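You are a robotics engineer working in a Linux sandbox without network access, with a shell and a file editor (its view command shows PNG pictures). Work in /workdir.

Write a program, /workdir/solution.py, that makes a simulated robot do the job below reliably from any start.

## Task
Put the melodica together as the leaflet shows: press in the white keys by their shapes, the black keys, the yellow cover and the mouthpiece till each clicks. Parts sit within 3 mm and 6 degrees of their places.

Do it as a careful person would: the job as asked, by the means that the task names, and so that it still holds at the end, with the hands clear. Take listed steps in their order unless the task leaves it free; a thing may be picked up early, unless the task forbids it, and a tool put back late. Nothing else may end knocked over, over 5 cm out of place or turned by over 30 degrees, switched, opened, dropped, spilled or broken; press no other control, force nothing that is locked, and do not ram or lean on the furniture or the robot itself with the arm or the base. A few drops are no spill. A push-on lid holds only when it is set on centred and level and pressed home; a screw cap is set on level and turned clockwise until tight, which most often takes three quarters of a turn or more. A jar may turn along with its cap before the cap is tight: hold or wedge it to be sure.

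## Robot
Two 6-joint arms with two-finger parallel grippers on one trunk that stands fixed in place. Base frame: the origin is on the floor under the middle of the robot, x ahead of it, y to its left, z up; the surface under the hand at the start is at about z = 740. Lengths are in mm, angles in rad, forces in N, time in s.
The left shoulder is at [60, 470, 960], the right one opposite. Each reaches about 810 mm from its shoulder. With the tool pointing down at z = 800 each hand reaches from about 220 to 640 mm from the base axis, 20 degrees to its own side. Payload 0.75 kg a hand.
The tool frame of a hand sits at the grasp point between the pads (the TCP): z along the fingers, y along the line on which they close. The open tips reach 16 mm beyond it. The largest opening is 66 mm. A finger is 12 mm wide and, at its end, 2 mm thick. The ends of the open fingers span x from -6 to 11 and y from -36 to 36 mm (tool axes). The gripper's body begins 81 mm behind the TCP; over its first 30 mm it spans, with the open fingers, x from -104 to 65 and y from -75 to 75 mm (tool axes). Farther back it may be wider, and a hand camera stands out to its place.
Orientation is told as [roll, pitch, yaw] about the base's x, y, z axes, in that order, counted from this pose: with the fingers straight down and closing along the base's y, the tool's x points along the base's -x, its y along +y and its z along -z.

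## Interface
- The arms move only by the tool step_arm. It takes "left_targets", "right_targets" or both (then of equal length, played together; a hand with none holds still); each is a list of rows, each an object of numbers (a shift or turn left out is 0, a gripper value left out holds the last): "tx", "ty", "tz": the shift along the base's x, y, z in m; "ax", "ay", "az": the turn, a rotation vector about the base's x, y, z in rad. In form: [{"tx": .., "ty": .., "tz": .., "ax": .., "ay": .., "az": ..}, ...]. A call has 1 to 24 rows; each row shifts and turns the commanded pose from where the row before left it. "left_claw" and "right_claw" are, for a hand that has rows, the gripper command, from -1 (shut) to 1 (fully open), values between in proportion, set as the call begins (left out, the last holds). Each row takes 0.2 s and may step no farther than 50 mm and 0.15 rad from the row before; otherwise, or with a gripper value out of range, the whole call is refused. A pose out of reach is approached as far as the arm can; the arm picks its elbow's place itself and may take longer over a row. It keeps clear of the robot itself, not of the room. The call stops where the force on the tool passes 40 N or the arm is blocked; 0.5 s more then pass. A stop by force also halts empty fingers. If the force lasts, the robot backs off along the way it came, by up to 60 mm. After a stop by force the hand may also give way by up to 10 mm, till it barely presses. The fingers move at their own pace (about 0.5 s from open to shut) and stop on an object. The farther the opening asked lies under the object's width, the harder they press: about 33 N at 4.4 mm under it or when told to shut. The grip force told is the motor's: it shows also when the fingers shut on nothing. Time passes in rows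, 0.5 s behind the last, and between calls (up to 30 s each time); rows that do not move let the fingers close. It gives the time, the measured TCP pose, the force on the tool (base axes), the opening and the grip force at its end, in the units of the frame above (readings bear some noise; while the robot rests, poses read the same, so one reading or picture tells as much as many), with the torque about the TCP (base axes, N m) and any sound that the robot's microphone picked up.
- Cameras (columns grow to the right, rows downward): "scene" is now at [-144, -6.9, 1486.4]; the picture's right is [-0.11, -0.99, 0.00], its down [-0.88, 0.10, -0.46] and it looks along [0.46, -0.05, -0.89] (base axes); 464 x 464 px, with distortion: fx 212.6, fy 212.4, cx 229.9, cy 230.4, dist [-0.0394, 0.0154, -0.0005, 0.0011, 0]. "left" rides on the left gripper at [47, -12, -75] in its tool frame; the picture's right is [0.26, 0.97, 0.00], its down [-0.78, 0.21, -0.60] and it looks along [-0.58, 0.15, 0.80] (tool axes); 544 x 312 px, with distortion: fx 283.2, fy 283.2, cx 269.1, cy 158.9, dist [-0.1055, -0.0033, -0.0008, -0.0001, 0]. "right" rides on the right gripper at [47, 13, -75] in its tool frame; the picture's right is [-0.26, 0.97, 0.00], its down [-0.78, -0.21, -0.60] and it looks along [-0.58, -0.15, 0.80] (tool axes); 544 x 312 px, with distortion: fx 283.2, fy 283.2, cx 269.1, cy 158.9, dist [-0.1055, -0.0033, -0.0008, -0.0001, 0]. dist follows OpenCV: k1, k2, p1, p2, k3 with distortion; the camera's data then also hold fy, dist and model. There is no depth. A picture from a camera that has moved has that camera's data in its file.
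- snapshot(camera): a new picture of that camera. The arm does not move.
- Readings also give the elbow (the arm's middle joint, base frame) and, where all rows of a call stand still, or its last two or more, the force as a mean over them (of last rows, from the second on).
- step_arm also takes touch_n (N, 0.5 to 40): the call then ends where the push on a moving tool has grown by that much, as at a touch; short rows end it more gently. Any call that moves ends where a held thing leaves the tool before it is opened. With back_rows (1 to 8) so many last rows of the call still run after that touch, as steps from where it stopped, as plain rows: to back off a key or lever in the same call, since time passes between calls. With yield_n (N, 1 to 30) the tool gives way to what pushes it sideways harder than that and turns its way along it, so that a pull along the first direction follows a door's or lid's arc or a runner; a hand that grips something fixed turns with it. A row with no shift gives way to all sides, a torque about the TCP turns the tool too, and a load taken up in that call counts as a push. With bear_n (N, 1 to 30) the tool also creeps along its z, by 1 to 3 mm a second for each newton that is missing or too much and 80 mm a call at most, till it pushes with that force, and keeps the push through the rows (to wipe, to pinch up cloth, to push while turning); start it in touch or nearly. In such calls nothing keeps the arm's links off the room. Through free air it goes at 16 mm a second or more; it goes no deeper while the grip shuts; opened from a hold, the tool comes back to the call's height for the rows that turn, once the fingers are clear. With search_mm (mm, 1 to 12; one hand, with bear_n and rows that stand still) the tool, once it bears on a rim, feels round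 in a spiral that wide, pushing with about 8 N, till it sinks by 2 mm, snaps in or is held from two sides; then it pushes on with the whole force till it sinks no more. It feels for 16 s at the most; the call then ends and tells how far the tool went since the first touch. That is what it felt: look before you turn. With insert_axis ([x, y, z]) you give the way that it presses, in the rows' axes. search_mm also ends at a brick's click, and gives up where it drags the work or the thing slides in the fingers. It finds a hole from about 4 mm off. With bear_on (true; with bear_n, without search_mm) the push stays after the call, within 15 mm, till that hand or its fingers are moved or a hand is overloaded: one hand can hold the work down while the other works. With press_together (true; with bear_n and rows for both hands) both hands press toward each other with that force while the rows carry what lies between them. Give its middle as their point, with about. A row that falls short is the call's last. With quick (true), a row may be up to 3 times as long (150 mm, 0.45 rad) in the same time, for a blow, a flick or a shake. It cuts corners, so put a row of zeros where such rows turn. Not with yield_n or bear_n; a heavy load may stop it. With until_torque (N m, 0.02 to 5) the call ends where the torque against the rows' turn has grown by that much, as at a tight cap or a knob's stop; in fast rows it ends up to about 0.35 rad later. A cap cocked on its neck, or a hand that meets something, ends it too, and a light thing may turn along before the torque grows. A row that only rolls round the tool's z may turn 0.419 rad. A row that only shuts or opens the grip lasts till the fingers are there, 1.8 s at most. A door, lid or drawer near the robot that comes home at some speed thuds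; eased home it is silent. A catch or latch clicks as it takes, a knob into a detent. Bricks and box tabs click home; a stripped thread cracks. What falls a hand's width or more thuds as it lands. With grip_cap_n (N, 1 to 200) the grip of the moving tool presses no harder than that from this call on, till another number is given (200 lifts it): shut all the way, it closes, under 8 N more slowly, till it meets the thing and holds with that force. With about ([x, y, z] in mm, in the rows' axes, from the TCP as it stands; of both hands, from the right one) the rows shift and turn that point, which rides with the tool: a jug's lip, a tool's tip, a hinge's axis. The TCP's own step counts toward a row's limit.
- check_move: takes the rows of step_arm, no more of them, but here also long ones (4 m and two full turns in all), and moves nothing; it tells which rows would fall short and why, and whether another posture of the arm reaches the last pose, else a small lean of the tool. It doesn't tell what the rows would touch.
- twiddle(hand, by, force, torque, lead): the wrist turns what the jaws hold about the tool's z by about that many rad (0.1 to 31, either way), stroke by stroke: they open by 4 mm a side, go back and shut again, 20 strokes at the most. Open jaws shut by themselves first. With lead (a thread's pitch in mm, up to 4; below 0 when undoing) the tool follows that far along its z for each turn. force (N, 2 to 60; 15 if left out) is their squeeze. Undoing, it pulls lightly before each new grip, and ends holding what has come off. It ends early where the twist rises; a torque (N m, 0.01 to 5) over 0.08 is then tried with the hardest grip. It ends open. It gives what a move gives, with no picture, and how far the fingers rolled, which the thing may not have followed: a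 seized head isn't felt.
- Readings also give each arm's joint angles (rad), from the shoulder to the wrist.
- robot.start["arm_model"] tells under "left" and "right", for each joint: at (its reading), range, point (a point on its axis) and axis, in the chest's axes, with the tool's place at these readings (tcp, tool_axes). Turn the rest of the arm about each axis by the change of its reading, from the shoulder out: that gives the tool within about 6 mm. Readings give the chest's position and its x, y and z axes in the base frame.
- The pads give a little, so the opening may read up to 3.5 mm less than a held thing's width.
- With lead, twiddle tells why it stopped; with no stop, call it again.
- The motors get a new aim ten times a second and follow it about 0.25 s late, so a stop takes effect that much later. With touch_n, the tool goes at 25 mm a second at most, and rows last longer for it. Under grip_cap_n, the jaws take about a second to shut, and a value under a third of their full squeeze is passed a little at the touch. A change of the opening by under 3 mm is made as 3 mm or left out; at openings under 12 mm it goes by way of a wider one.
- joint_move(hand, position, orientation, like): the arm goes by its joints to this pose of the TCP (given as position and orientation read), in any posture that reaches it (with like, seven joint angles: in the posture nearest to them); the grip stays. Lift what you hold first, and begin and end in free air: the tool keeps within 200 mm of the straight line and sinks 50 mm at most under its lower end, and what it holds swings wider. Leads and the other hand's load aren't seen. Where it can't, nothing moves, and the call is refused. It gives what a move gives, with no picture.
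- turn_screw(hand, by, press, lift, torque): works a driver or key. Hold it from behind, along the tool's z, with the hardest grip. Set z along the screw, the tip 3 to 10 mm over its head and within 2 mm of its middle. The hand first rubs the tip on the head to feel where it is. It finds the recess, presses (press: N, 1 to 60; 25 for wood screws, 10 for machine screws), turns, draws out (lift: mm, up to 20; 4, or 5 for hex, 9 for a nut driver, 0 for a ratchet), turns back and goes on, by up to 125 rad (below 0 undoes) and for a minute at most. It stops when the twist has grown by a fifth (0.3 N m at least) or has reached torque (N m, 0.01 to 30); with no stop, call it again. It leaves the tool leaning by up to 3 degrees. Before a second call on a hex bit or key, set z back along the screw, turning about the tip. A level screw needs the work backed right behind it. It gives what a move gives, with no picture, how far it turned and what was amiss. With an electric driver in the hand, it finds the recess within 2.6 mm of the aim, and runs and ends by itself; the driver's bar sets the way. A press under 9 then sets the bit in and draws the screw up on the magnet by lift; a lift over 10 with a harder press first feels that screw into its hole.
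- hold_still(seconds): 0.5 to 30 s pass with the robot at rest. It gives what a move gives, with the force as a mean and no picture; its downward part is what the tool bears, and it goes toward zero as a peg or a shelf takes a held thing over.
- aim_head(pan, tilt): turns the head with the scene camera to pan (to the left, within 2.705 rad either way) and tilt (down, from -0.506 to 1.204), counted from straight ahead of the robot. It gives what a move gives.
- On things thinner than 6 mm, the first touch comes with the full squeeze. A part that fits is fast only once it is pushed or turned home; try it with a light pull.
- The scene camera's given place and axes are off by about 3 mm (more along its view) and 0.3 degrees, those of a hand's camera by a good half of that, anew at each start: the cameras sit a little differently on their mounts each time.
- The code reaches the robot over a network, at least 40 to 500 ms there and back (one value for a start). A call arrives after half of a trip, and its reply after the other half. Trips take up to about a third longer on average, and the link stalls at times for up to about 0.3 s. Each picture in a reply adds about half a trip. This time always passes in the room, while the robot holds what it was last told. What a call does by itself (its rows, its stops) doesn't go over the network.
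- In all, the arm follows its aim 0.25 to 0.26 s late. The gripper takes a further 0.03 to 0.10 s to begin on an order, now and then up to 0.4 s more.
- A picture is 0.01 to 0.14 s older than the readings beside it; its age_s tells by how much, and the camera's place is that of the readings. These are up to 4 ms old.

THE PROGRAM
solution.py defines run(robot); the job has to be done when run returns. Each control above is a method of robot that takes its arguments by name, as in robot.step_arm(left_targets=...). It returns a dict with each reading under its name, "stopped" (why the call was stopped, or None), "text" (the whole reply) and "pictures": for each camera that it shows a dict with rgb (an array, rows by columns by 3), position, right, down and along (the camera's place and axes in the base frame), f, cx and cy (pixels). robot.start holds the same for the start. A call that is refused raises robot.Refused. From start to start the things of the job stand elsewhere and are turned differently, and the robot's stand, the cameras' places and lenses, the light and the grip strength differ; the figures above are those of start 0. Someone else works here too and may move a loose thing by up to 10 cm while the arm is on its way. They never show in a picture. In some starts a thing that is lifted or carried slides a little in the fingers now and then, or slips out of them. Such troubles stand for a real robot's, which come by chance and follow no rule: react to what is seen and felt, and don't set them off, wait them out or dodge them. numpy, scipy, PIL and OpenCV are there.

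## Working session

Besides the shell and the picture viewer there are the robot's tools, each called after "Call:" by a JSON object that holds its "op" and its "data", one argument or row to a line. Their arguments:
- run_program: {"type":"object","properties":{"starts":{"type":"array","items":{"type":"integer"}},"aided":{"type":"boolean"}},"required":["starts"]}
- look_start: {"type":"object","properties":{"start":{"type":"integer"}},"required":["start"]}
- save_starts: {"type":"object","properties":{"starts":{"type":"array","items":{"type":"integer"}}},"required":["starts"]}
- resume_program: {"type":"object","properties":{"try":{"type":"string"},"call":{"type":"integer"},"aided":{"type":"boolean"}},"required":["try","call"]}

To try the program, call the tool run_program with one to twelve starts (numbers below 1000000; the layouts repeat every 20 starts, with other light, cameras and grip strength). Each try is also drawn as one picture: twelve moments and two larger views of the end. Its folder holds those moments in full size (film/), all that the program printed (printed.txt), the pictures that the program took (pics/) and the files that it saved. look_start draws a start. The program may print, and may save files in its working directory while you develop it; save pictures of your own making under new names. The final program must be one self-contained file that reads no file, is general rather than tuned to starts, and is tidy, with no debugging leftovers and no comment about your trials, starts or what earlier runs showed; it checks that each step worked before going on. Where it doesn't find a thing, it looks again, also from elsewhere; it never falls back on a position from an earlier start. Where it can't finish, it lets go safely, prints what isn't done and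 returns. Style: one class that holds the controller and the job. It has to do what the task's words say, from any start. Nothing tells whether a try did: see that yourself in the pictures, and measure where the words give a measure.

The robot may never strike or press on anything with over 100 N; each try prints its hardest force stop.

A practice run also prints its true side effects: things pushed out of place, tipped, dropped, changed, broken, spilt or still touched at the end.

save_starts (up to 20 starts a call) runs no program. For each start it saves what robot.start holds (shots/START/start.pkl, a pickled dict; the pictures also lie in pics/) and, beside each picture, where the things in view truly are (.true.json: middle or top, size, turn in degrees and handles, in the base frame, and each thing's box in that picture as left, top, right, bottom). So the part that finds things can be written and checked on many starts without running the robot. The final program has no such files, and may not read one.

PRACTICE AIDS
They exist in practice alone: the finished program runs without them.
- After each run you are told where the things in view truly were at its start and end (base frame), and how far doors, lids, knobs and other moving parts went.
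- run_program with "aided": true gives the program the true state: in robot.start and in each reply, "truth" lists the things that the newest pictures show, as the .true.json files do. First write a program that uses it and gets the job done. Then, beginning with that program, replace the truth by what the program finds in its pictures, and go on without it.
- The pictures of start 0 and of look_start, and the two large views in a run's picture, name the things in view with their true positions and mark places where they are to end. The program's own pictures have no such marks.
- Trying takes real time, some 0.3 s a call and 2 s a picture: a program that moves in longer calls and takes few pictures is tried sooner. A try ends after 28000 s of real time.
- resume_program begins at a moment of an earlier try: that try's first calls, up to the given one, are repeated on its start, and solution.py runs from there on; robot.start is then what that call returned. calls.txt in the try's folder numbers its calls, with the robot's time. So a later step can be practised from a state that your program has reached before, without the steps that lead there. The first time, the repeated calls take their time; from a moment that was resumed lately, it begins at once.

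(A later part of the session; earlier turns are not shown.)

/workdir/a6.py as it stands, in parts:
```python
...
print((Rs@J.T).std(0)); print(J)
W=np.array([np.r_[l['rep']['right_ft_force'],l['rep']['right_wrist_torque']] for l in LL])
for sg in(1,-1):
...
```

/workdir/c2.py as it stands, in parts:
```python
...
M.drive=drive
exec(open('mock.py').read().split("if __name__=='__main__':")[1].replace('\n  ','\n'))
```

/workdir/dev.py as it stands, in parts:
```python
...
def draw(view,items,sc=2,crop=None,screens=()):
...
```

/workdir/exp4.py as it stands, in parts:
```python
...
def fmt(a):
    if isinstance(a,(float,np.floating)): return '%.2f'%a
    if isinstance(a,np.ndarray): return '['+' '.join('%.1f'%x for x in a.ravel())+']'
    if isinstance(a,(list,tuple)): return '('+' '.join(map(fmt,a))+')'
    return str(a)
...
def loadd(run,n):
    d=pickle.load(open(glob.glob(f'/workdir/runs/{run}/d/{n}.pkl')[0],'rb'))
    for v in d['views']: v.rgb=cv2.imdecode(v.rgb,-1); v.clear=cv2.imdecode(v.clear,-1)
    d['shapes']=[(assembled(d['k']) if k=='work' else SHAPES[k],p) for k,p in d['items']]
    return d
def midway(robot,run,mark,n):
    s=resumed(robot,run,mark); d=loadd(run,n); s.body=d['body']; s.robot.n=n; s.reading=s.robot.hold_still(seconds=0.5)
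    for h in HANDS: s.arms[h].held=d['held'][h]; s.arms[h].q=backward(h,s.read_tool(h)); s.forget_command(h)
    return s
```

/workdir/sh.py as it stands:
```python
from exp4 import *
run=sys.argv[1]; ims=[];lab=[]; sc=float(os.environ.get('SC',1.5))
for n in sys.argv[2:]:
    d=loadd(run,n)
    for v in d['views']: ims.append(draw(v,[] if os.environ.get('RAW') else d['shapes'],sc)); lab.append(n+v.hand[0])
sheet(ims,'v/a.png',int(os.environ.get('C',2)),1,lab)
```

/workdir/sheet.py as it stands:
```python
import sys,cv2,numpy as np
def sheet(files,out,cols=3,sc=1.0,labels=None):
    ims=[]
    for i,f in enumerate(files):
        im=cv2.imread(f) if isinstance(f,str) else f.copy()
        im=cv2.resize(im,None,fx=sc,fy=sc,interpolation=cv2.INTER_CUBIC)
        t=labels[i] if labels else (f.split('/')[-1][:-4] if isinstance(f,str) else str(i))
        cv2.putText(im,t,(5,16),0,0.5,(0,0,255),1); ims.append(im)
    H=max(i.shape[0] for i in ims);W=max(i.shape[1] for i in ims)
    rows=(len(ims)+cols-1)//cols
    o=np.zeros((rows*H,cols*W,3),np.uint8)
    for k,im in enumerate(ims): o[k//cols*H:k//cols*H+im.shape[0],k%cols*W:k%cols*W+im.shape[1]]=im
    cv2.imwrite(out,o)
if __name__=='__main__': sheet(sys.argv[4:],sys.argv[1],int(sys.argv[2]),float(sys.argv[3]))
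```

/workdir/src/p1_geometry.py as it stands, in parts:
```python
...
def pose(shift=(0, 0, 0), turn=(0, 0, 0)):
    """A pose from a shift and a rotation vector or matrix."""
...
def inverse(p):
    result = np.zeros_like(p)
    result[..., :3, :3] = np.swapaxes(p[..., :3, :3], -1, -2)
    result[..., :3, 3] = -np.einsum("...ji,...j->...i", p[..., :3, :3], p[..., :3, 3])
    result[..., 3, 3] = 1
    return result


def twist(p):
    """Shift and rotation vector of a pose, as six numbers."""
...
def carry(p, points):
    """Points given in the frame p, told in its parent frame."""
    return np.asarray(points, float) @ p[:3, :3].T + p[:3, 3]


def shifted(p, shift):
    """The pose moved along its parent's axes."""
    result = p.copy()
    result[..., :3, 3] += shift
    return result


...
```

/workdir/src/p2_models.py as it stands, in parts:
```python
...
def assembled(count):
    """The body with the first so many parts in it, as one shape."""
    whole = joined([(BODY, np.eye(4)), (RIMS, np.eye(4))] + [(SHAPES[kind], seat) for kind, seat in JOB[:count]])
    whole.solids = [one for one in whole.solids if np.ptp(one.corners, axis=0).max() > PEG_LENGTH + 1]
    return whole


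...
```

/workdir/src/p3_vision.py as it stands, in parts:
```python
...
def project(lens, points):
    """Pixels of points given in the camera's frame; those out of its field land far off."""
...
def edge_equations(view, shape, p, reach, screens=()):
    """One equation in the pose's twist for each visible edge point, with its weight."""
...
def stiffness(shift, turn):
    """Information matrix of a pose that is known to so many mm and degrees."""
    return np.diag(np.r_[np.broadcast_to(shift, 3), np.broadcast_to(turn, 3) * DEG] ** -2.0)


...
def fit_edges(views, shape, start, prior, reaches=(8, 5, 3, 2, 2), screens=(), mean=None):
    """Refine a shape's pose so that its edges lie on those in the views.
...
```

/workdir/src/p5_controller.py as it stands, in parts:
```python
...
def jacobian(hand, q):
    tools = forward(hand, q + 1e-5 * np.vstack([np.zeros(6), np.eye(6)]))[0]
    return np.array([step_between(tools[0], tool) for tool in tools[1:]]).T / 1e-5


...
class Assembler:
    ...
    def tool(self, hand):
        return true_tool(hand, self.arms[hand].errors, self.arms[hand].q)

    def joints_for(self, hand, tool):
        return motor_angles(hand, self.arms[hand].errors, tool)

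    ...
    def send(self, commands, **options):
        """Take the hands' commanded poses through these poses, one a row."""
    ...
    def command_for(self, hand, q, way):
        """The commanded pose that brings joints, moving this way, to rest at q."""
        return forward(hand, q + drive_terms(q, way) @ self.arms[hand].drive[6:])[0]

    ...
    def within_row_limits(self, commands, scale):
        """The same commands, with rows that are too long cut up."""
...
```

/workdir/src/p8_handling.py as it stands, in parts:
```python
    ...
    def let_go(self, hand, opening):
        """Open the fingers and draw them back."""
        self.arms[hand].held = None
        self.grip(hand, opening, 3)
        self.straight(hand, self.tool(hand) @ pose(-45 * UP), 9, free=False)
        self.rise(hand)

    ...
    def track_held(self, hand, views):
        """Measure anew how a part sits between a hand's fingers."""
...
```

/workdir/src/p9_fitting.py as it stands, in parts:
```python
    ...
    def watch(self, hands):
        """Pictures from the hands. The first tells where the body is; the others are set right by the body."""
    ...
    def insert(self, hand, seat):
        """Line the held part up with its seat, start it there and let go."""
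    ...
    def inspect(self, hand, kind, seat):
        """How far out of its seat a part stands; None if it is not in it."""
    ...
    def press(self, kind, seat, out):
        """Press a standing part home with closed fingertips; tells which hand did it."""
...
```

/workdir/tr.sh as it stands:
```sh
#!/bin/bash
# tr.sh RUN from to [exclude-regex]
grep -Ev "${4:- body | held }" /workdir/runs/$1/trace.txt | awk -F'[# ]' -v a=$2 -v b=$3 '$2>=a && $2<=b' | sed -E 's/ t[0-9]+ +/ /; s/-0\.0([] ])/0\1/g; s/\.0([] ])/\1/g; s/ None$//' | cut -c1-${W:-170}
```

View /workdir/v/a.png

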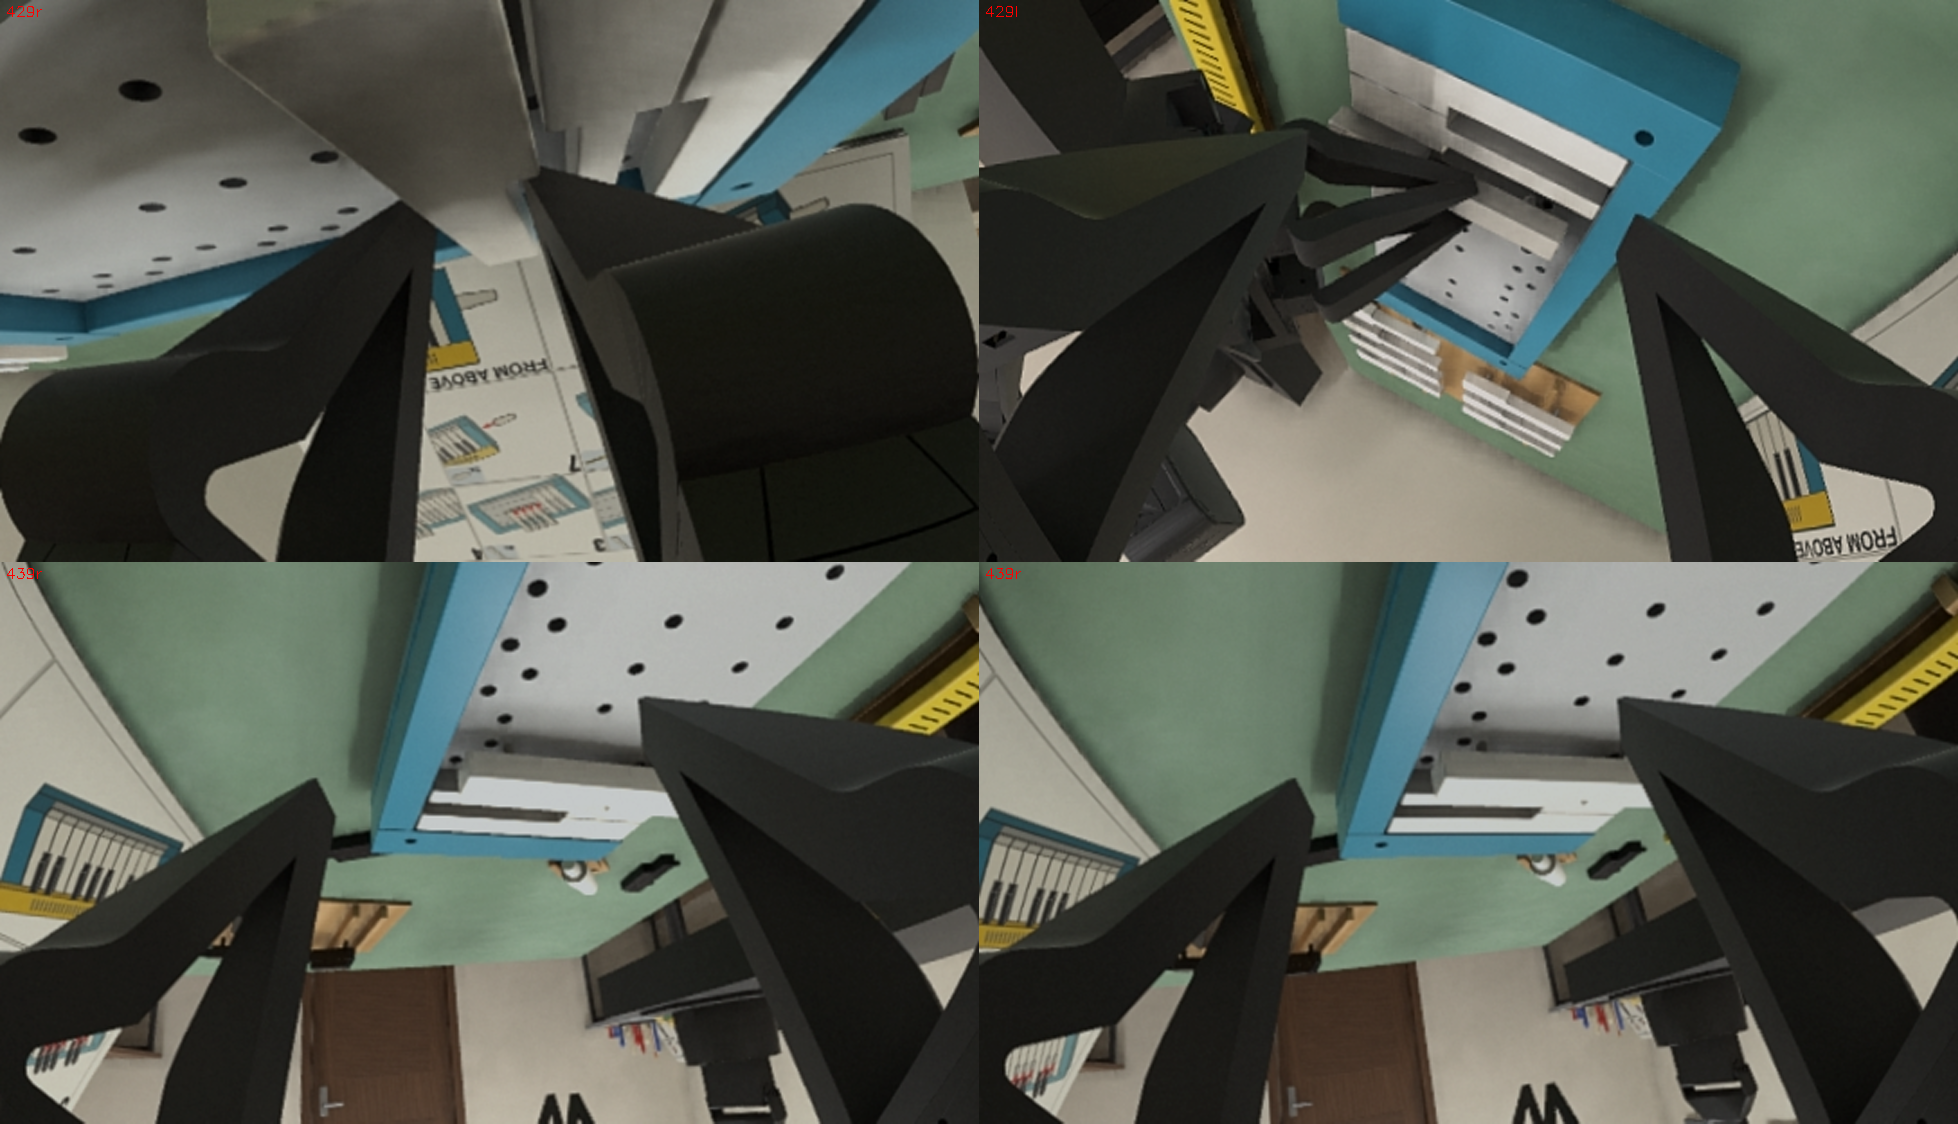

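```bash
cd /workdir && cat > solution.py <<'E'
import sys; sys.path.insert(0,'/workdir')
from exp4 import *
def run(robot):
    s=midway(robot,'023_start0',391,425); h='left'; o='right'; seat=JOB[2][1]; V=[]
    start=s.tool(o); R=s.body[:3,:3]
    def rep(tag):
        r=s.reading; s.track_held(o,s.watch((o,h)))
        print(tag,fmt(np.array(r['right_ft_force'])@R),fmt(np.array(r['right_wrist_torque'])@R*100),fmt(twist(inverse(s.body@seat)@s.tool(o)@s.arms[o].held.pose)*U),r['stopped'])
    rep('rest')
    q=s.joints_for(o,start)
    for force in (5,10,15,20,0):
        lead=force*-UP@jacobian(o,q)[:3]/JOINT_STIFFNESS
        s.send(s.within_row_limits({o:[s.command_for(o,q+lead,np.clip(lead/0.003,-1,1))]*4},1)); rep(force)
    print('tcp in seat',fmt((inverse(s.body@seat)@s.tool(o))[:3,3]))
    s.let_go(o,20)
    out=s.inspect(o,'R',seat); print(out)
    hand=s.press('R',seat,out); print(s.inspect(hand,'R',seat),s.clicks)
E
```

```text
(no output)
```

Call:
{"op": "resume_program", "data": {
  "try": "023_start0",
  "call": 425
}}

```text
start 0: the program ran to its end; ended at 548 s after 37 calls; force stops 0; side effects: none; picture: runs/026_start0/film.png
truly, at the start (base frame, mm): melodica body middle [430.0, -65.0, 758.0], turned -94.0 degrees; white melodica key middle [348.0, -378.0, 758.0], turned -90.0 degrees; white melodica key middle [348.0, -243.0, 758.0], turned -90.0 degrees; white melodica key middle [488.0, -333.0, 758.0], turned -90.0 degrees; white melodica key middle [373.0, -497.0, 750.0], turned 67.0 degrees; white melodica key middle [348.0, -288.0, 758.0], turned -90.0 degrees; white melodica key middle [488.0, -378.0, 758.0], turned -90.0 degrees; white melodica key middle [488.0, -243.0, 758.0], turned -90.0 degrees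; white melodica key middle [348.0, -333.0, 758.0], turned -90.0 degrees; white melodica key middle [505.0, -489.0, 753.0], turned 12.0 degrees; white melodica key middle [488.0, -288.0, 758.0], turned -90.0 degrees; black melodica key middle [612.0, 443.0, 748.0], turned 76.0 degrees; black melodica key middle [567.0, 380.0, 762.0], turned -58.0 degrees; black melodica key middle [288.0, 209.0, 745.0], turned 2.0 degrees; black melodica key middle [531.0, 143.0, 745.0], turned 113.0 degrees; black melodica key middle [703.0, 405.0, 749.0], turned 40.0 degrees
truly, at the end (base frame, mm): melodica body middle [436.0, -42.0, 758.0], turned -97.0 degrees; white melodica key middle [348.0, -378.0, 758.0], turned -90.0 degrees; white melodica key middle [348.0, -243.0, 758.0], turned -90.0 degrees; white melodica key middle [488.0, -333.0, 758.0], turned -90.0 degrees; white melodica key middle [440.0, 55.0, 765.0], turned -97.0 degrees; white melodica key middle [348.0, -288.0, 758.0], turned -90.0 degrees; white melodica key middle [488.0, -378.0, 758.0], turned -90.0 degrees; white melodica key middle [427.0, 11.0, 775.0], turned -96.0 degrees; white melodica key middle [348.0, -333.0, 758.0], turned -90.0 degrees; white melodica key middle [437.0, 34.0, 766.0], turned -97.0 degrees; white melodica key middle [488.0, -288.0, 758.0], turned -90.0 degrees; black melodica key middle [288.0, 209.0, 745.0], turned 2.0 degrees; black melodica key middle [531.0, 143.0, 745.0], turned 113.0 degrees; black melodica key middle [703.0, 405.0, 749.0], turned 40.0 degrees; hinge cover middle [269.0, 1.0, 753.0], turned -94.0 degrees; mouthpiece middle [365.0, 180.0, 756.0], turned -100.0 degrees
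rest [-15.6 5.1 -4.2] [18.7 -4.8 1.0] [0.6 -0.3 9.0 -1.4 -0.4 0.4] None
5 [-8.6 2.7 7.0] [20.6 4.5 -1.0] [1.0 -0.3 8.9 -1.3 -0.2 0.4] None
10 [-2.1 1.1 12.1] [21.5 13.7 17.0] [1.1 -0.4 8.7 -1.1 -0.0 0.5] None
15 [2.1 -0.8 18.3] [16.3 -10.1 -13.0] [1.1 -0.5 8.7 -1.1 -0.1 0.5] None
20 [1.2 -0.4 23.0] [43.7 -19.9 -14.0] [1.1 -0.2 8.7 -1.1 -0.1 0.5] None
0 [8.5 -1.5 -1.4] [5.3 14.7 23.0] [1.6 -0.3 10.1 -1.2 -0.3 0.1] None
tcp in seat [4.4 -2.5 30.1]
10.075435561154185
None 2
```

```bash
cd /workdir && ./tr.sh 026_start0 0 999
```

```text
#447 inspect 0.65 269 10.08 1.07 [0.5 0 10 0.1 -0.1 0.9]
#455 push 12 0 [-0.1 0 0]
#456 push 17 0 [-1.4 0.5 0.6]
#457 push 23 0 [-1.8 0.4 -0.2]
#458 push 30 0 [-1.6 0.3 -0.2]
#462 inspect 0.36 104 3.52 0.67 [0.1 0 3.5 0 0 0.9]
```

```bash
cd /workdir && cat src/p3_vision.py | sed -n 1,190p
```

```text
# ---------------------------------------------------------------- cameras

def camera_pose(picture):
    axes = np.array([picture["right"], picture["down"], picture["along"]], float).T
    return pose(picture["position"], Rotation.from_matrix(axes).as_matrix())


def lens_of(picture):
    """fx, fy, cx, cy and the distortion's k1, k2, p1, p2."""
    return np.r_[picture["f"], picture.get("fy", picture["f"]), picture["cx"], picture["cy"],
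                 np.asarray(picture.get("dist", np.zeros(5)), float)[:4]]


def project(lens, points):
    """Pixels of points given in the camera's frame; those out of its field land far off."""
    fx, fy, cx, cy, k1, k2, p1, p2 = lens
    depth = np.maximum(points[..., 2], 2.0)
    x, y = points[..., 0] / depth, points[..., 1] / depth
    r2 = np.minimum(x * x + y * y, 2.4)
    radial = 1 + k1 * r2 + k2 * r2 * r2
    near = r2 < 2.4
    return np.stack([fx * (x * radial + near * (2 * p1 * x * y + p2 * (r2 + 2 * x * x))) + cx,
                     fy * (y * radial + near * (p1 * (r2 + 2 * y * y) + 2 * p2 * x * y)) + cy], -1)


def pixels_of(view, points):
    return project(view.lens, carry(inverse(view.pose), points))


def rays_of(lens, pixels):
    matrix = np.array([[lens[0], 0, lens[2]], [0, lens[1], lens[3]], [0, 0, 1]])
    flat = cv2.undistortPointsIter(np.asarray(pixels, float).reshape(-1, 1, 2), matrix,
                                   lens[4:].copy(), None, None, (3, 30, 1e-9)).reshape(-1, 2)
    return np.c_[flat, np.ones(len(flat))]


def on_level(view, pixels, z):
    """Where the rays through pixels meet the level z."""
    rays = rays_of(view.lens, pixels) @ view.pose[:3, :3].T
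    eye = view.pose[:3, 3]
    return eye + rays * ((z - eye[2]) / np.minimum(rays[:, 2:], -1e-3))


def sample(image, pixels):
    """An 8-bit image's values, from 0 to 1, at pixels of any array shape."""
    flat = np.asarray(pixels, np.float32).reshape(-1, 2)
    count = len(flat)
    grid = np.vstack([flat, np.zeros((256 - count % 256, 2), np.float32)]).reshape(-1, 256, 2)
    values = cv2.remap(image, grid, None, cv2.INTER_LINEAR) / np.float32(255)
    return values.reshape((-1,) + image.shape[2:])[:count].reshape(pixels.shape[:-1] + image.shape[2:])


def view_of(picture, gain, lens, p, screens):
    """A colour-balanced picture with its camera, and a mask of the pixels that no screen covers."""
    view = Record(rgb=np.clip(picture["rgb"] * gain + 0.5, 0, 255).astype(np.uint8), lens=lens, pose=p)
    view.clear = np.zeros(view.rgb.shape[:2], np.uint8)
    view.clear[2:-2, 2:-2] = 255 - 255 * grown(silhouette(view, screens), 3)[2:-2, 2:-2]
    return view


def silhouette(view, solids, p=None):
    """Mask of the pixels that solids cover when they stand at the pose p."""
    relative = inverse(view.pose) if p is None else inverse(view.pose) @ p
    mask = np.zeros(view.rgb.shape[:2], np.uint8)
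    share = np.linspace(0, 1, 6)[:-1, None, None]
    for one in solids:
        corners = carry(relative, one.corners)
        front, back = corners[corners[:, 2] >= 4], corners[corners[:, 2] < 4]
        if not len(front):
            continue
        cut = (front[:, None, 2:] - 4) / (front[:, None, 2:] - back[None, :, 2:])
        front = np.vstack([front, (front[:, None] + cut * (back[None] - front[:, None])).reshape(-1, 3)])
        hull = cv2.convexHull((front[:, :2] / front[:, 2:]).astype(np.float32))[:, 0]
        rim = (hull + share * (np.roll(hull, -1, 0) - hull)).transpose(1, 0, 2).reshape(-1, 2)
        rim = project(view.lens, 10 * np.c_[rim, np.ones(len(rim))])
        cv2.fillPoly(mask, [np.round(np.clip(rim, -3e4, 3e4) * 16).astype(np.int32)], 1, shift=4)
    return mask


def grown(mask, radius):
    return cv2.dilate(mask.astype(np.uint8), disc(radius))


def disc(radius):
    return cv2.getStructuringElement(cv2.MORPH_ELLIPSE, (2 * radius + 1, 2 * radius + 1))


def pixel_slopes(lens, relative, points):
    """Pixels of a thing's points, and how they move with a shift along each of its axes."""
    seen = carry(relative, points)
    pixels = project(lens, seen)
    moved = project(lens, seen[:, None] + 0.01 * relative[:3, :3].T)
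    return pixels, (moved - pixels[:, None]) / 0.01


# ---------------------------------------------------------------- edge fitting

def visible_edges(view, shape, p, screens=()):
    """The shape's edge points that the view should show, with their pixels and normals."""
    relative = inverse(view.pose) @ p
    eye = inverse(relative)[:3, 3]
    facing = np.einsum("nfk,nk->nf", shape.faces, eye - shape.points) > 0
    outline = facing[:, 0] != facing[:, 1]
    index = np.flatnonzero(outline | ((shape.tone <= LIGHT) & shape.sharp & facing.all(1)))
    seen = carry(relative, shape.points[index])
    index = index[(seen[:, 2] > 15) & (sample(view.clear, project(view.lens, seen)) > 0.99)]
    index = index[~hidden(shape.points[index], eye, shape.solids)]
    if len(screens):
        index = index[~hidden(carry(p, shape.points[index]), view.pose[:3, 3], screens, 0.6)]
    points = shape.points[index]
    pixels, slopes = pixel_slopes(view.lens, relative, points)
    tangent = unit(np.einsum("nk,nkc->nc", shape.along[index], slopes))
    normal = tangent[:, ::-1] * [1, -1]
    widths = np.einsum("nfk,nkc,nc->nf", shape.across[index], slopes, normal)
    rise = np.where(facing[index], shape.faces[index] @ p[2, :3], -2)
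    normal = normal * np.where(widths[np.arange(len(index)), rise.argmax(1)] > 0, -1, 1)[:, None]
    return Record(points=points, pixels=pixels, normal=normal, tangent=tangent,
                  slope=np.einsum("nkc,nc->nk", slopes, normal), tone=shape.tone[index],
                  lit=rise.max(1) > 0.75, sharp=shape.sharp[index],
                  width=np.where(facing[index], np.abs(widths), 99).min(1))


def edge_offsets(view, edges, reach):
    """How far along its normal each edge lies in the picture, and how plain it is there."""
    steps = np.arange(-np.ceil(reach) - 1, np.ceil(reach) + 1.1, 0.5)
    line = edges.pixels[:, None] + steps[:, None] * edges.normal[:, None]
    beside = np.array([-1.2, 0, 1.2])[:, None, None, None] * edges.tangent[:, None]
    profile = sample(view.rgb, line + beside).mean(0)
    yellow = profile[edges.tone == YELLOW]
    yellow = np.clip((yellow[..., :2].min(-1) - 1.3 * yellow[..., 2]) / (yellow[..., 1] + 0.25), 0, 0.45)
    profile[edges.tone == YELLOW] = np.maximum.accumulate(yellow[:, ::-1, None], 1)[:, ::-1]
    change = profile[:, 2:] - profile[:, :-2]
    brighter, tone = change.sum(-1) > 0, edges.tone[:, None]
    strength = 1e-6 + norm(change, axis=-1) * np.where(
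        tone == DARK, brighter * np.clip(0.3 / (profile[:, :-2].max(-1) + 0.02), 0.4, 1.6),
        ~((tone == LIGHT) & brighter & edges.lit[:, None]))
    strength = strength * (sample(view.clear, line[:, 1:-1]) > 0.5)
    before, middle, after = strength[:, :-2], strength[:, 1:-1], strength[:, 2:]
    peak = (middle >= before) & (middle > after) & (before > 0) & (after > 0) & (middle > 0.025)
    merit = peak * np.sqrt(middle) * np.exp(-0.7 * (steps[2:-2] / reach) ** 2)
    best = np.arange(len(merit)), merit.argmax(1)
    bend = np.minimum(before[best] - 2 * middle[best] + after[best], -1e-6)
    offset = steps[2:-2][best[1]] + np.clip(0.25 * (before[best] - after[best]) / bend, -0.3, 0.3)
    return offset, middle[best] * peak[best]


def edge_equations(view, shape, p, reach, screens=()):
    """One equation in the pose's twist for each visible edge point, with its weight."""
    edges = visible_edges(view, shape, p, screens)
    offset, strength = edge_offsets(view, edges, reach)
    weight = np.clip(strength / 0.12, 0, 1)
    weight *= np.where((edges.tone <= LIGHT) & edges.sharp & (edges.width < 2.5), np.where(edges.lit, 0.5, 0.05), 1)
    weight *= np.where((edges.tone == LIGHT) & ~edges.lit & (reach > 3), 0.3, 1)
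    return Record(rows=np.c_[edges.slope, np.cross(edges.points, edges.slope)], offset=offset,
                  weight=weight, edges=edges)


def stiffness(shift, turn):
    """Information matrix of a pose that is known to so many mm and degrees."""
    return np.diag(np.r_[np.broadcast_to(shift, 3), np.broadcast_to(turn, 3) * DEG] ** -2.0)


def seen_from(information, frame):
    """A pose's information matrix, given in the axes of a frame on the thing, in the thing's own axes."""
    back = inverse(frame)
    change = block_diag(back[:3, :3], back[:3, :3])
    change[:3, 3:] = np.cross(back[:3, 3], back[:3, :3].T).T
    return change.T @ information @ change


def fit_edges(views, shape, start, prior, reaches=(8, 5, 3, 2, 2), screens=(), mean=None):
    """Refine a shape's pose so that its edges lie on those in the views.

    The prior, an information matrix in the shape's axes, pulls toward mean
    (the start if left out). The result's share tells how much of the visible
    outline was found where the pose has it. Each of several views may be off
    by a pixel or so against the others.
    """
    p, mean = start, start if mean is None else mean
    information, count, share = prior, 0, 0.0
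    for reach in reaches:
        found = [edge_equations(view, shape, p, reach, screens) for view in views]
        rows, offset, weight = (np.concatenate([getattr(one, name) for one in found])
                                for name in ("rows", "offset", "weight"))
        count = len(offset)
        if count < 8:
            return Record(pose=p, share=0.0, count=count, information=prior)
        rows = np.hstack([rows, block_diag(*[one.edges.normal for one in found])])
```

```bash
cd /workdir && cat > c4.py <<'E'
from exp4 import *
V=[]; seat=JOB[2][1]
d=loadd('025_start0',433); V+=d['views']; body=d['body']
e=loadd('025_start0',439)
for v in e['views']:
    f=fit_edges([v],assembled(2),body,stiffness(2,1),(6,4,3,2,2)); print(f.share,fmt(twist(inverse(body)@f.pose)*U)); v.pose=body@inverse(f.pose)@v.pose; V.append(v)
for roll in (0,-5,5):
    f=fit_edges(V,SHAPES['R'],body@shifted(seat,9*UP)@pose(turn=(0,roll*DEG,0)),stiffness(3,6),(6,4,3,2,2))
    p=inverse(body@seat)@f.pose
    print(f.share,f.count,fmt(twist(p)*U),fmt(carry(p,[(*g,-9) for g in PEGS['R']])-[(*g,0) for g in PEGS['R']]))
ims=[]
for v in V[2:]:
    c=project(v.lens,carry(inverse(v.pose)@body@seat,[(2.7,36,3)]))[0]; sc=8
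    for it in ([],[(SHAPES['R'],f.pose),(assembled(2),body)]):
        I=draw(v,it,sc); x,y=(c*sc).astype(int); ims.append(I[y-200:y+200,x-330:x+330])
sheet(ims,'v/a.png',2,1,['']*4)
E
python c4.py
```

```text
0.7516019787066671 [0.1 0.4 -0.0 0.1 -0.1 -0.0]
0.748775374880209 [-0.1 0.4 -0.1 -0.0 -0.1 -0.0]
0.6180653835687387 596 [0.5 0.1 8.9 0.0 0.0 1.1] [1.2 0.1 -0.1 -0.2 0.2 -0.1]
0.6159716273570591 597 [0.5 0.1 8.9 0.0 -0.0 1.1] [1.2 0.1 -0.1 -0.2 0.2 -0.1]
0.6155622033862526 596 [0.5 0.1 8.9 0.1 0.1 1.1] [1.2 0.1 -0.1 -0.3 0.2 -0.1]
```

View /workdir/v/a.png

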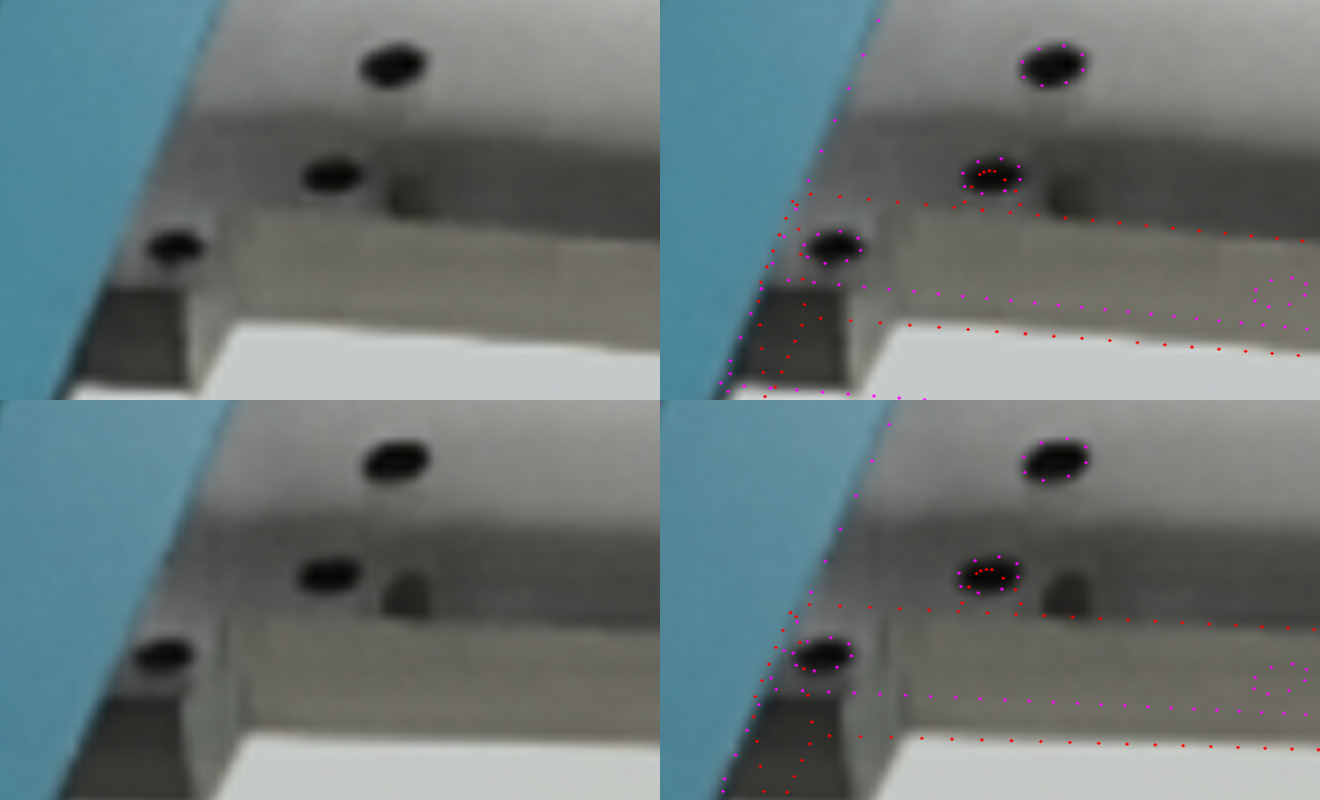

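```bash
cd /workdir; cat src/p3_vision.py | sed -n 190,215p; grep " held " runs/023_start0/trace.txt | head -4; ls runs/023_start0/d | head; SC=1.7 python sh.py 023_start0 402 408 397
```

```text
        rows = np.hstack([rows, block_diag(*[one.edges.normal for one in found])])
        known = block_diag(prior, np.eye(2 * len(views)) * (6 if len(views) > 1 else 1e6))
        drift = np.r_[twist(inverse(mean) @ p), np.zeros(2 * len(views))]
        step = np.zeros(len(drift))
        for scale in np.maximum(reach * np.array([0.6, 0.4, 0.25, 0.2]), 0.4):
            trust = weight / (1 + ((offset - rows @ step) / scale) ** 2) ** 2 / max(scale, 0.6) ** 2
            information = known + rows.T @ (rows * trust[:, None])
            step = np.linalg.solve(information, rows.T @ (trust * offset) - known @ drift)
        p = p @ untwist(step[:6])
        share = np.mean((weight > 0) * np.exp(-0.5 * ((offset - rows @ step) / 0.9) ** 2))
    return Record(pose=p, share=share, count=count, information=information[:6, :6])


# ---------------------------------------------------------------- the hole plate

def dark_spots(view):
    """Centres of the small dark spots that lie on an even, pale ground."""
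    grey = view.rgb.mean(2)
    ground = cv2.morphologyEx(cv2.GaussianBlur(grey, (0, 0), 1), cv2.MORPH_CLOSE, np.ones((27, 27)))
    count, labels, stats, _ = cv2.connectedComponentsWithStats((grey < 0.66 * ground).astype(np.uint8))
    height, width = grey.shape
    spots = []
    for i in range(1, count):
        x, y, w, h, area = stats[i]
        if (not 3 <= area <= 500 or max(w, h) > 3 * min(w, h) or area < 0.45 * w * h
                or min(x, y, width - x - w, height - y - h) < 4):
#402 t479 held right 60 0.51 61 [-5.2 0.0 5.1 0.4 1.4 0.4]
#408 t488 held right 60 0.53 182 [1.1 -0.0 -0.8 -0.0 -0.3 -0.0]
#411 t491 held right 60 0.55 194 [-0.1 0.0 -0.1 -0.0 -0.0 -0.0]
#418 t497 held right 60 0.61 207 [0.2 -0.0 -0.1 -0.1 0.5 -0.1]
394.pkl
397.pkl
402.pkl
408.pkl
411.pkl
418.pkl
421.pkl
425.pkl
428.pkl
433.pkl
```

View /workdir/v/a.png

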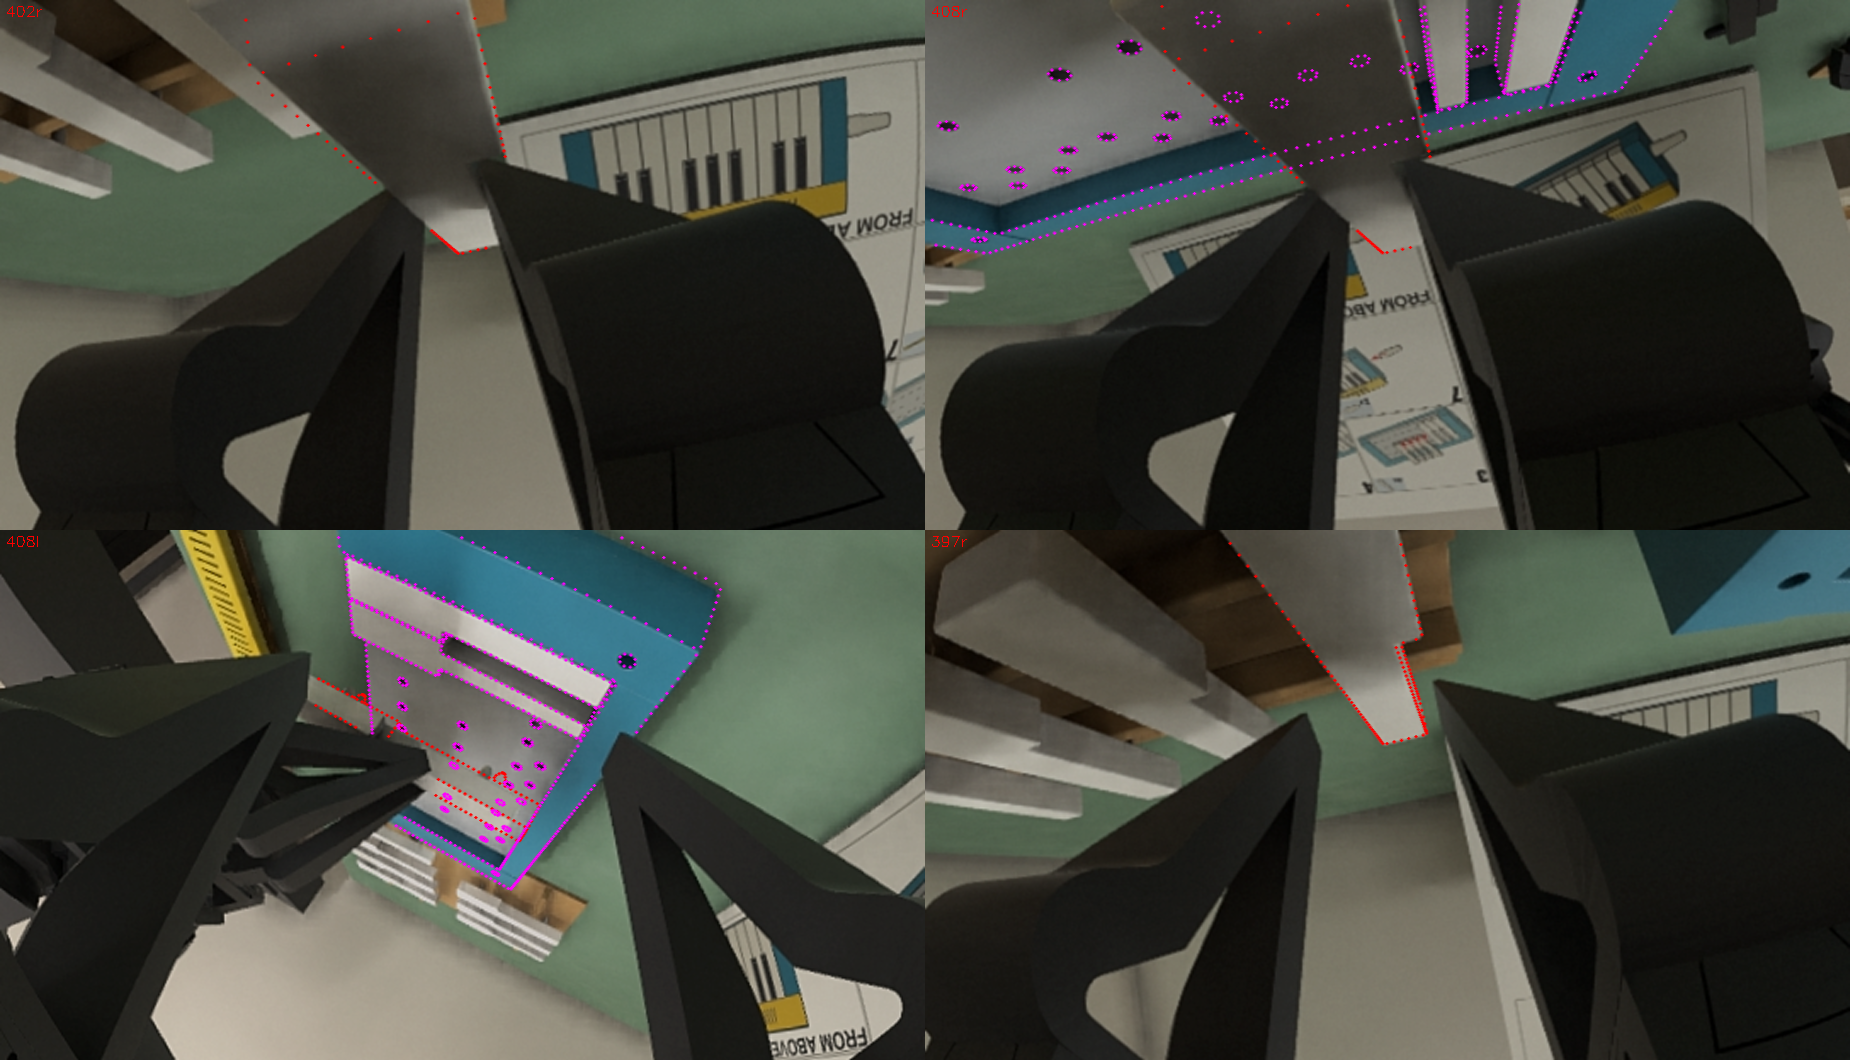

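```bash
cd /workdir && cat ed.py; cat dev.py | head -40; cat > c5.py <<'E'
from exp4 import *
import dev
def scan(views,kind,p,screens=(),span=14):
    axis=np.eye(3)[LENGTHWISE[kind]]; shifts=np.arange(-span,span+0.1,0.7); sc=[]
    sh=ENDS[kind]
    for s in shifts:
        t=0
        for v in views:
            f=edge_equations(v,sh,p@pose(s*axis),3,screens); sl=np.abs(f.edges.slope@axis)
            t+=np.sum(np.clip(sl/0.8,0,1)*(np.sqrt(f.weight)*np.exp(-0.5*f.offset**2/(0.6**2+(0.4*sl)**2))-0.15))
        sc.append(t)
    return shifts,np.array(sc)
def ends(kind):
    sh=SHAPES[kind]; keep=np.abs(sh.along[:,LENGTHWISE[kind]])<0.7
    r=Record(**{k:(v if k in('solids','corners') else v[keep]) for k,v in vars(sh).items()})
    r.tone=np.where(r.tone==LIGHT,PLAIN,r.tone); return r
ENDS={k:ends(k) for k in SHAPES}
if __name__=='__main__':
  for run in sys.argv[1:]:
    ns=sorted(int(os.path.basename(f)[:-4]) for f in glob.glob(f'runs/{run}/d/*.pkl'))
    for n in ns[::int(os.environ.get('ST',1))]:
        d=loadd(run,n); kind,p=d['items'][0]
        t=time.time(); s,c=scan(d['views'],kind,p); i=c.argmax(); second=c[np.abs(s-s[i])>2.5].max()
        print(run,n,kind,len(d['views']),len(d['items']),'best %.1f score %.1f second %.1f at0 %.1f'%(s[i],c[i],second,c[20]),'%.2fs'%(time.time()-t))
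E
ST=4 python c5.py 023_start0 021_start0 | cut -d' ' -f2-; ST=2 python c5.py 021_start4| cut -d' ' -f2-
```

```text
import glob
def sub(p,*pairs):
    p=glob.glob('/workdir/src/'+p+'_*.py')[0]; s=open(p).read()
    for a,b in zip(pairs[::2],pairs[1::2]):
        assert s.count(a)==1,(p,a,s.count(a)); s=s.replace(a,b)
    open(p,'w').write(s)
def redef(p,name,text):
    """replace the def of that name (method or function) by text"""
    import re
    p=glob.glob('/workdir/src/'+p+'_*.py')[0]; L=open(p).read().split('\n')
    i=[k for k,l in enumerate(L) if re.match(r' {0,4}def %s\('%name,l)]; assert len(i)==1,(name,i); i=i[0]; ind=len(L[i])-len(L[i].lstrip()); j=i+1
    while j<len(L) and (not L[j].strip() or len(L[j])-len(L[j].lstrip())>ind): j+=1
    while not L[j-1].strip(): j-=1
    open(p,'w').write('\n'.join(L[:i]+text.strip('\n').split('\n')+L[j:]))
import glob,pickle,json,time,sys
import linecache
_src=''.join(open(f).read() for f in sorted(glob.glob('/workdir/src/p*.py'))); linecache.cache['<all>']=(len(_src),None,_src.splitlines(True),'<all>'); exec(compile(_src,'<all>','exec'))
from sheet import sheet
np.set_printoptions(precision=2,suppress=True,linewidth=200)
def mkview(pic,p=None):
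    return view_of(pic,balance([pic['rgb']]),lens_of(pic),camera_pose(pic) if p is None else p,[])
def draw(view,items,sc=2,crop=None,screens=()):
    im=cv2.resize(view.rgb[:,:,::-1],None,fx=sc,fy=sc,interpolation=cv2.INTER_CUBIC)
    allp=[]
    for k,(shape,p) in enumerate(items):
        e=visible_edges(view,shape,p,screens); allp.append(e.pixels)
        for u in (e.pixels+.5)*sc-.5: cv2.circle(im,tuple(np.round(u*16).astype(int)),16,[(0,0,255),(255,0,255),(255,0,0),(0,255,255)][k%4],-1,cv2.LINE_AA,4)
    if crop:
        u=np.vstack(allp)*sc; c=(u.min(0)+u.max(0))/2 if len(u) else np.array(im.shape[1::-1])/2
        im=cv2.getRectSubPix(im,crop,tuple(map(float,np.round(c))))
    return im
def fit_dims(make,dims,obs,groups,tone,reaches=(8,6,4,3,2,2,2),dsig=3.0,keep=None):
    """obs: list of (view,group,key,screens); groups: list of [pose,prior]; make(dims,key)->shape"""
    names=list(dims); x=np.array([dims[k] for k in names],float); x0=x.copy(); n=len(x); g0=[g[0].copy() for g in groups]
    for reach in reaches:
        cache={};A=[];b=[];w=[]
        for view,g,key in obs:
            if key not in cache:
                s=make(dict(zip(names,x)),key); D=[]
                for k in range(n):
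                    y=x.copy();y[k]+=.002; s2=make(dict(zip(names,y)),key)
                    d,j=cKDTree(s2.points).query(s.points); D.append((s2.points[j]-s.points)/.002*(d<.02)[:,None])
                cache[key]=s,np.array(D),cKDTree(s.points)
            s,D,tr=cache[key]; e=edge_equations(view,s,groups[g][0],reach)
            if not len(e.offset): continue
            j=tr.query(e.edges.points)[1]; r=np.zeros((len(j),n+6*len(groups)))
            r[:,:n]=np.einsum('knc,nc->nk',D[:,j],e.edges.slope); r[:,n+6*g:n+6*g+6]=e.rows
            A.append(r);b.append(e.offset);w.append(e.weight*(keep(e.edges.points) if keep else 1))
        A=np.vstack(A);b=np.concatenate(b);w=np.concatenate(w)
        from scipy.linalg import block_diag
        P=block_diag(np.eye(n)/dsig**2,*[g[1] for g in groups]); dr=np.r_[x-x0,np.concatenate([twist(inverse(a)@g[0]) for a,g in zip(g0,groups)])]
        st=np.zeros(len(P))
        for sc in np.maximum(reach*np.array([.6,.4,.25,.2]),.4):
            t=w/(1+((b-A@st)/sc)**2)**2/max(sc,.6)**2; H=P+A.T@(A*t[:,None]); st=np.linalg.solve(H,A.T@(t*b)-P@dr)
394 R 1 1 best -0.0 score 5.3 second 1.0 at0 5.3 0.04s
411 R 2 2 best -6.3 score 14.1 second 4.8 at0 4.8 0.08s
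428 R 2 2 best -7.0 score 11.8 second 5.4 at0 5.4 0.08s
447 R 2 2 best -6.3 score 9.4 second 3.6 at0 3.6 0.09s
470 R 2 2 best -7.7 score 10.8 second 3.9 at0 -2.9 0.08s
495 R 2 2 best -7.7 score 6.4 second 3.5 at0 1.8 0.08s
525 R 2 2 best 0.7 score 5.2 second 0.5 at0 2.2 0.08s
118 L 1 1 best -0.0 score 12.7 second 2.5 at0 12.7 0.04s
135 L 2 2 best -0.0 score 15.4 second 6.0 at0 15.4 0.07s
156 L 2 2 best -0.0 score 15.7 second 3.6 at0 15.7 0.08s
176 L 2 2 best -0.0 score 16.8 second 2.8 at0 16.8 0.10s
194 L 2 2 best -0.0 score 15.6 second 4.3 at0 15.6 0.09s
217 L 2 2 best -0.0 score 18.6 second 3.4 at0 18.6 0.06s
239 L 2 2 best -0.0 score 18.1 second 6.7 at0 18.1 0.05s
263 L 2 2 best -0.0 score 21.8 second 3.6 at0 21.8 0.08s
277 L 2 2 best -0.0 score 19.2 second 6.8 at0 19.2 0.08s
296 L 2 2 best -0.0 score 25.0 second 6.7 at0 25.0 0.09s
317 L 2 2 best -0.0 score 22.6 second 7.2 at0 22.6 0.08s
343 M 1 1 best -0.0 score 5.5 second 1.8 at0 5.5 0.04s
357 M 1 1 best -0.0 score 4.6 second -0.2 at0 4.6 0.03s
380 M 2 2 best -0.0 score 21.0 second -0.2 at0 21.0 0.08s
397 R 1 1 best -0.0 score 4.5 second 1.2 at0 4.5 0.04s
418 R 2 2 best -7.7 score 14.9 second 1.4 at0 -1.9 0.08s
440 R 2 2 best -13.3 score 12.1 second 1.4 at0 -4.3 0.08s
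465 R 2 2 best 4.9 score 1.3 second 1.2 at0 -3.5 0.08s
483 R 2 2 best -11.2 score 13.9 second 2.9 at0 2.9 0.08s
508 R 2 2 best -11.9 score 9.7 second 4.4 at0 4.4 0.05s
121 L 1 1 best -0.0 score 5.9 second 0.0 at0 5.9 0.05s
129 L 1 2 best -0.0 score 3.8 second 0.6 at0 3.8 0.05s
136 L 2 2 best -0.0 score 35.5 second 8.0 at0 35.5 0.11s
145 L 2 1 best -0.0 score 36.3 second 8.8 at0 36.3 0.11s
160 M 1 1 best -0.0 score 12.5 second 1.3 at0 12.5 0.05s
168 M 1 2 best -0.0 score 1.2 second -0.0 at0 1.2 0.05s
176 M 2 2 best -0.0 score 27.8 second 2.2 at0 27.8 0.11s
191 M 2 1 best -0.0 score 29.6 second -0.4 at0 29.6 0.11s
197 R 1 1 best -0.0 score 7.2 second -0.7 at0 7.2 0.05s
207 R 2 2 best -0.0 score 30.6 second 0.4 at0 30.6 0.11s
216 R 2 2 best -0.0 score 25.7 second 0.9 at0 25.7 0.11s
232 R 2 1 best -0.0 score 22.1 second 3.9 at0 22.1 0.12s
```

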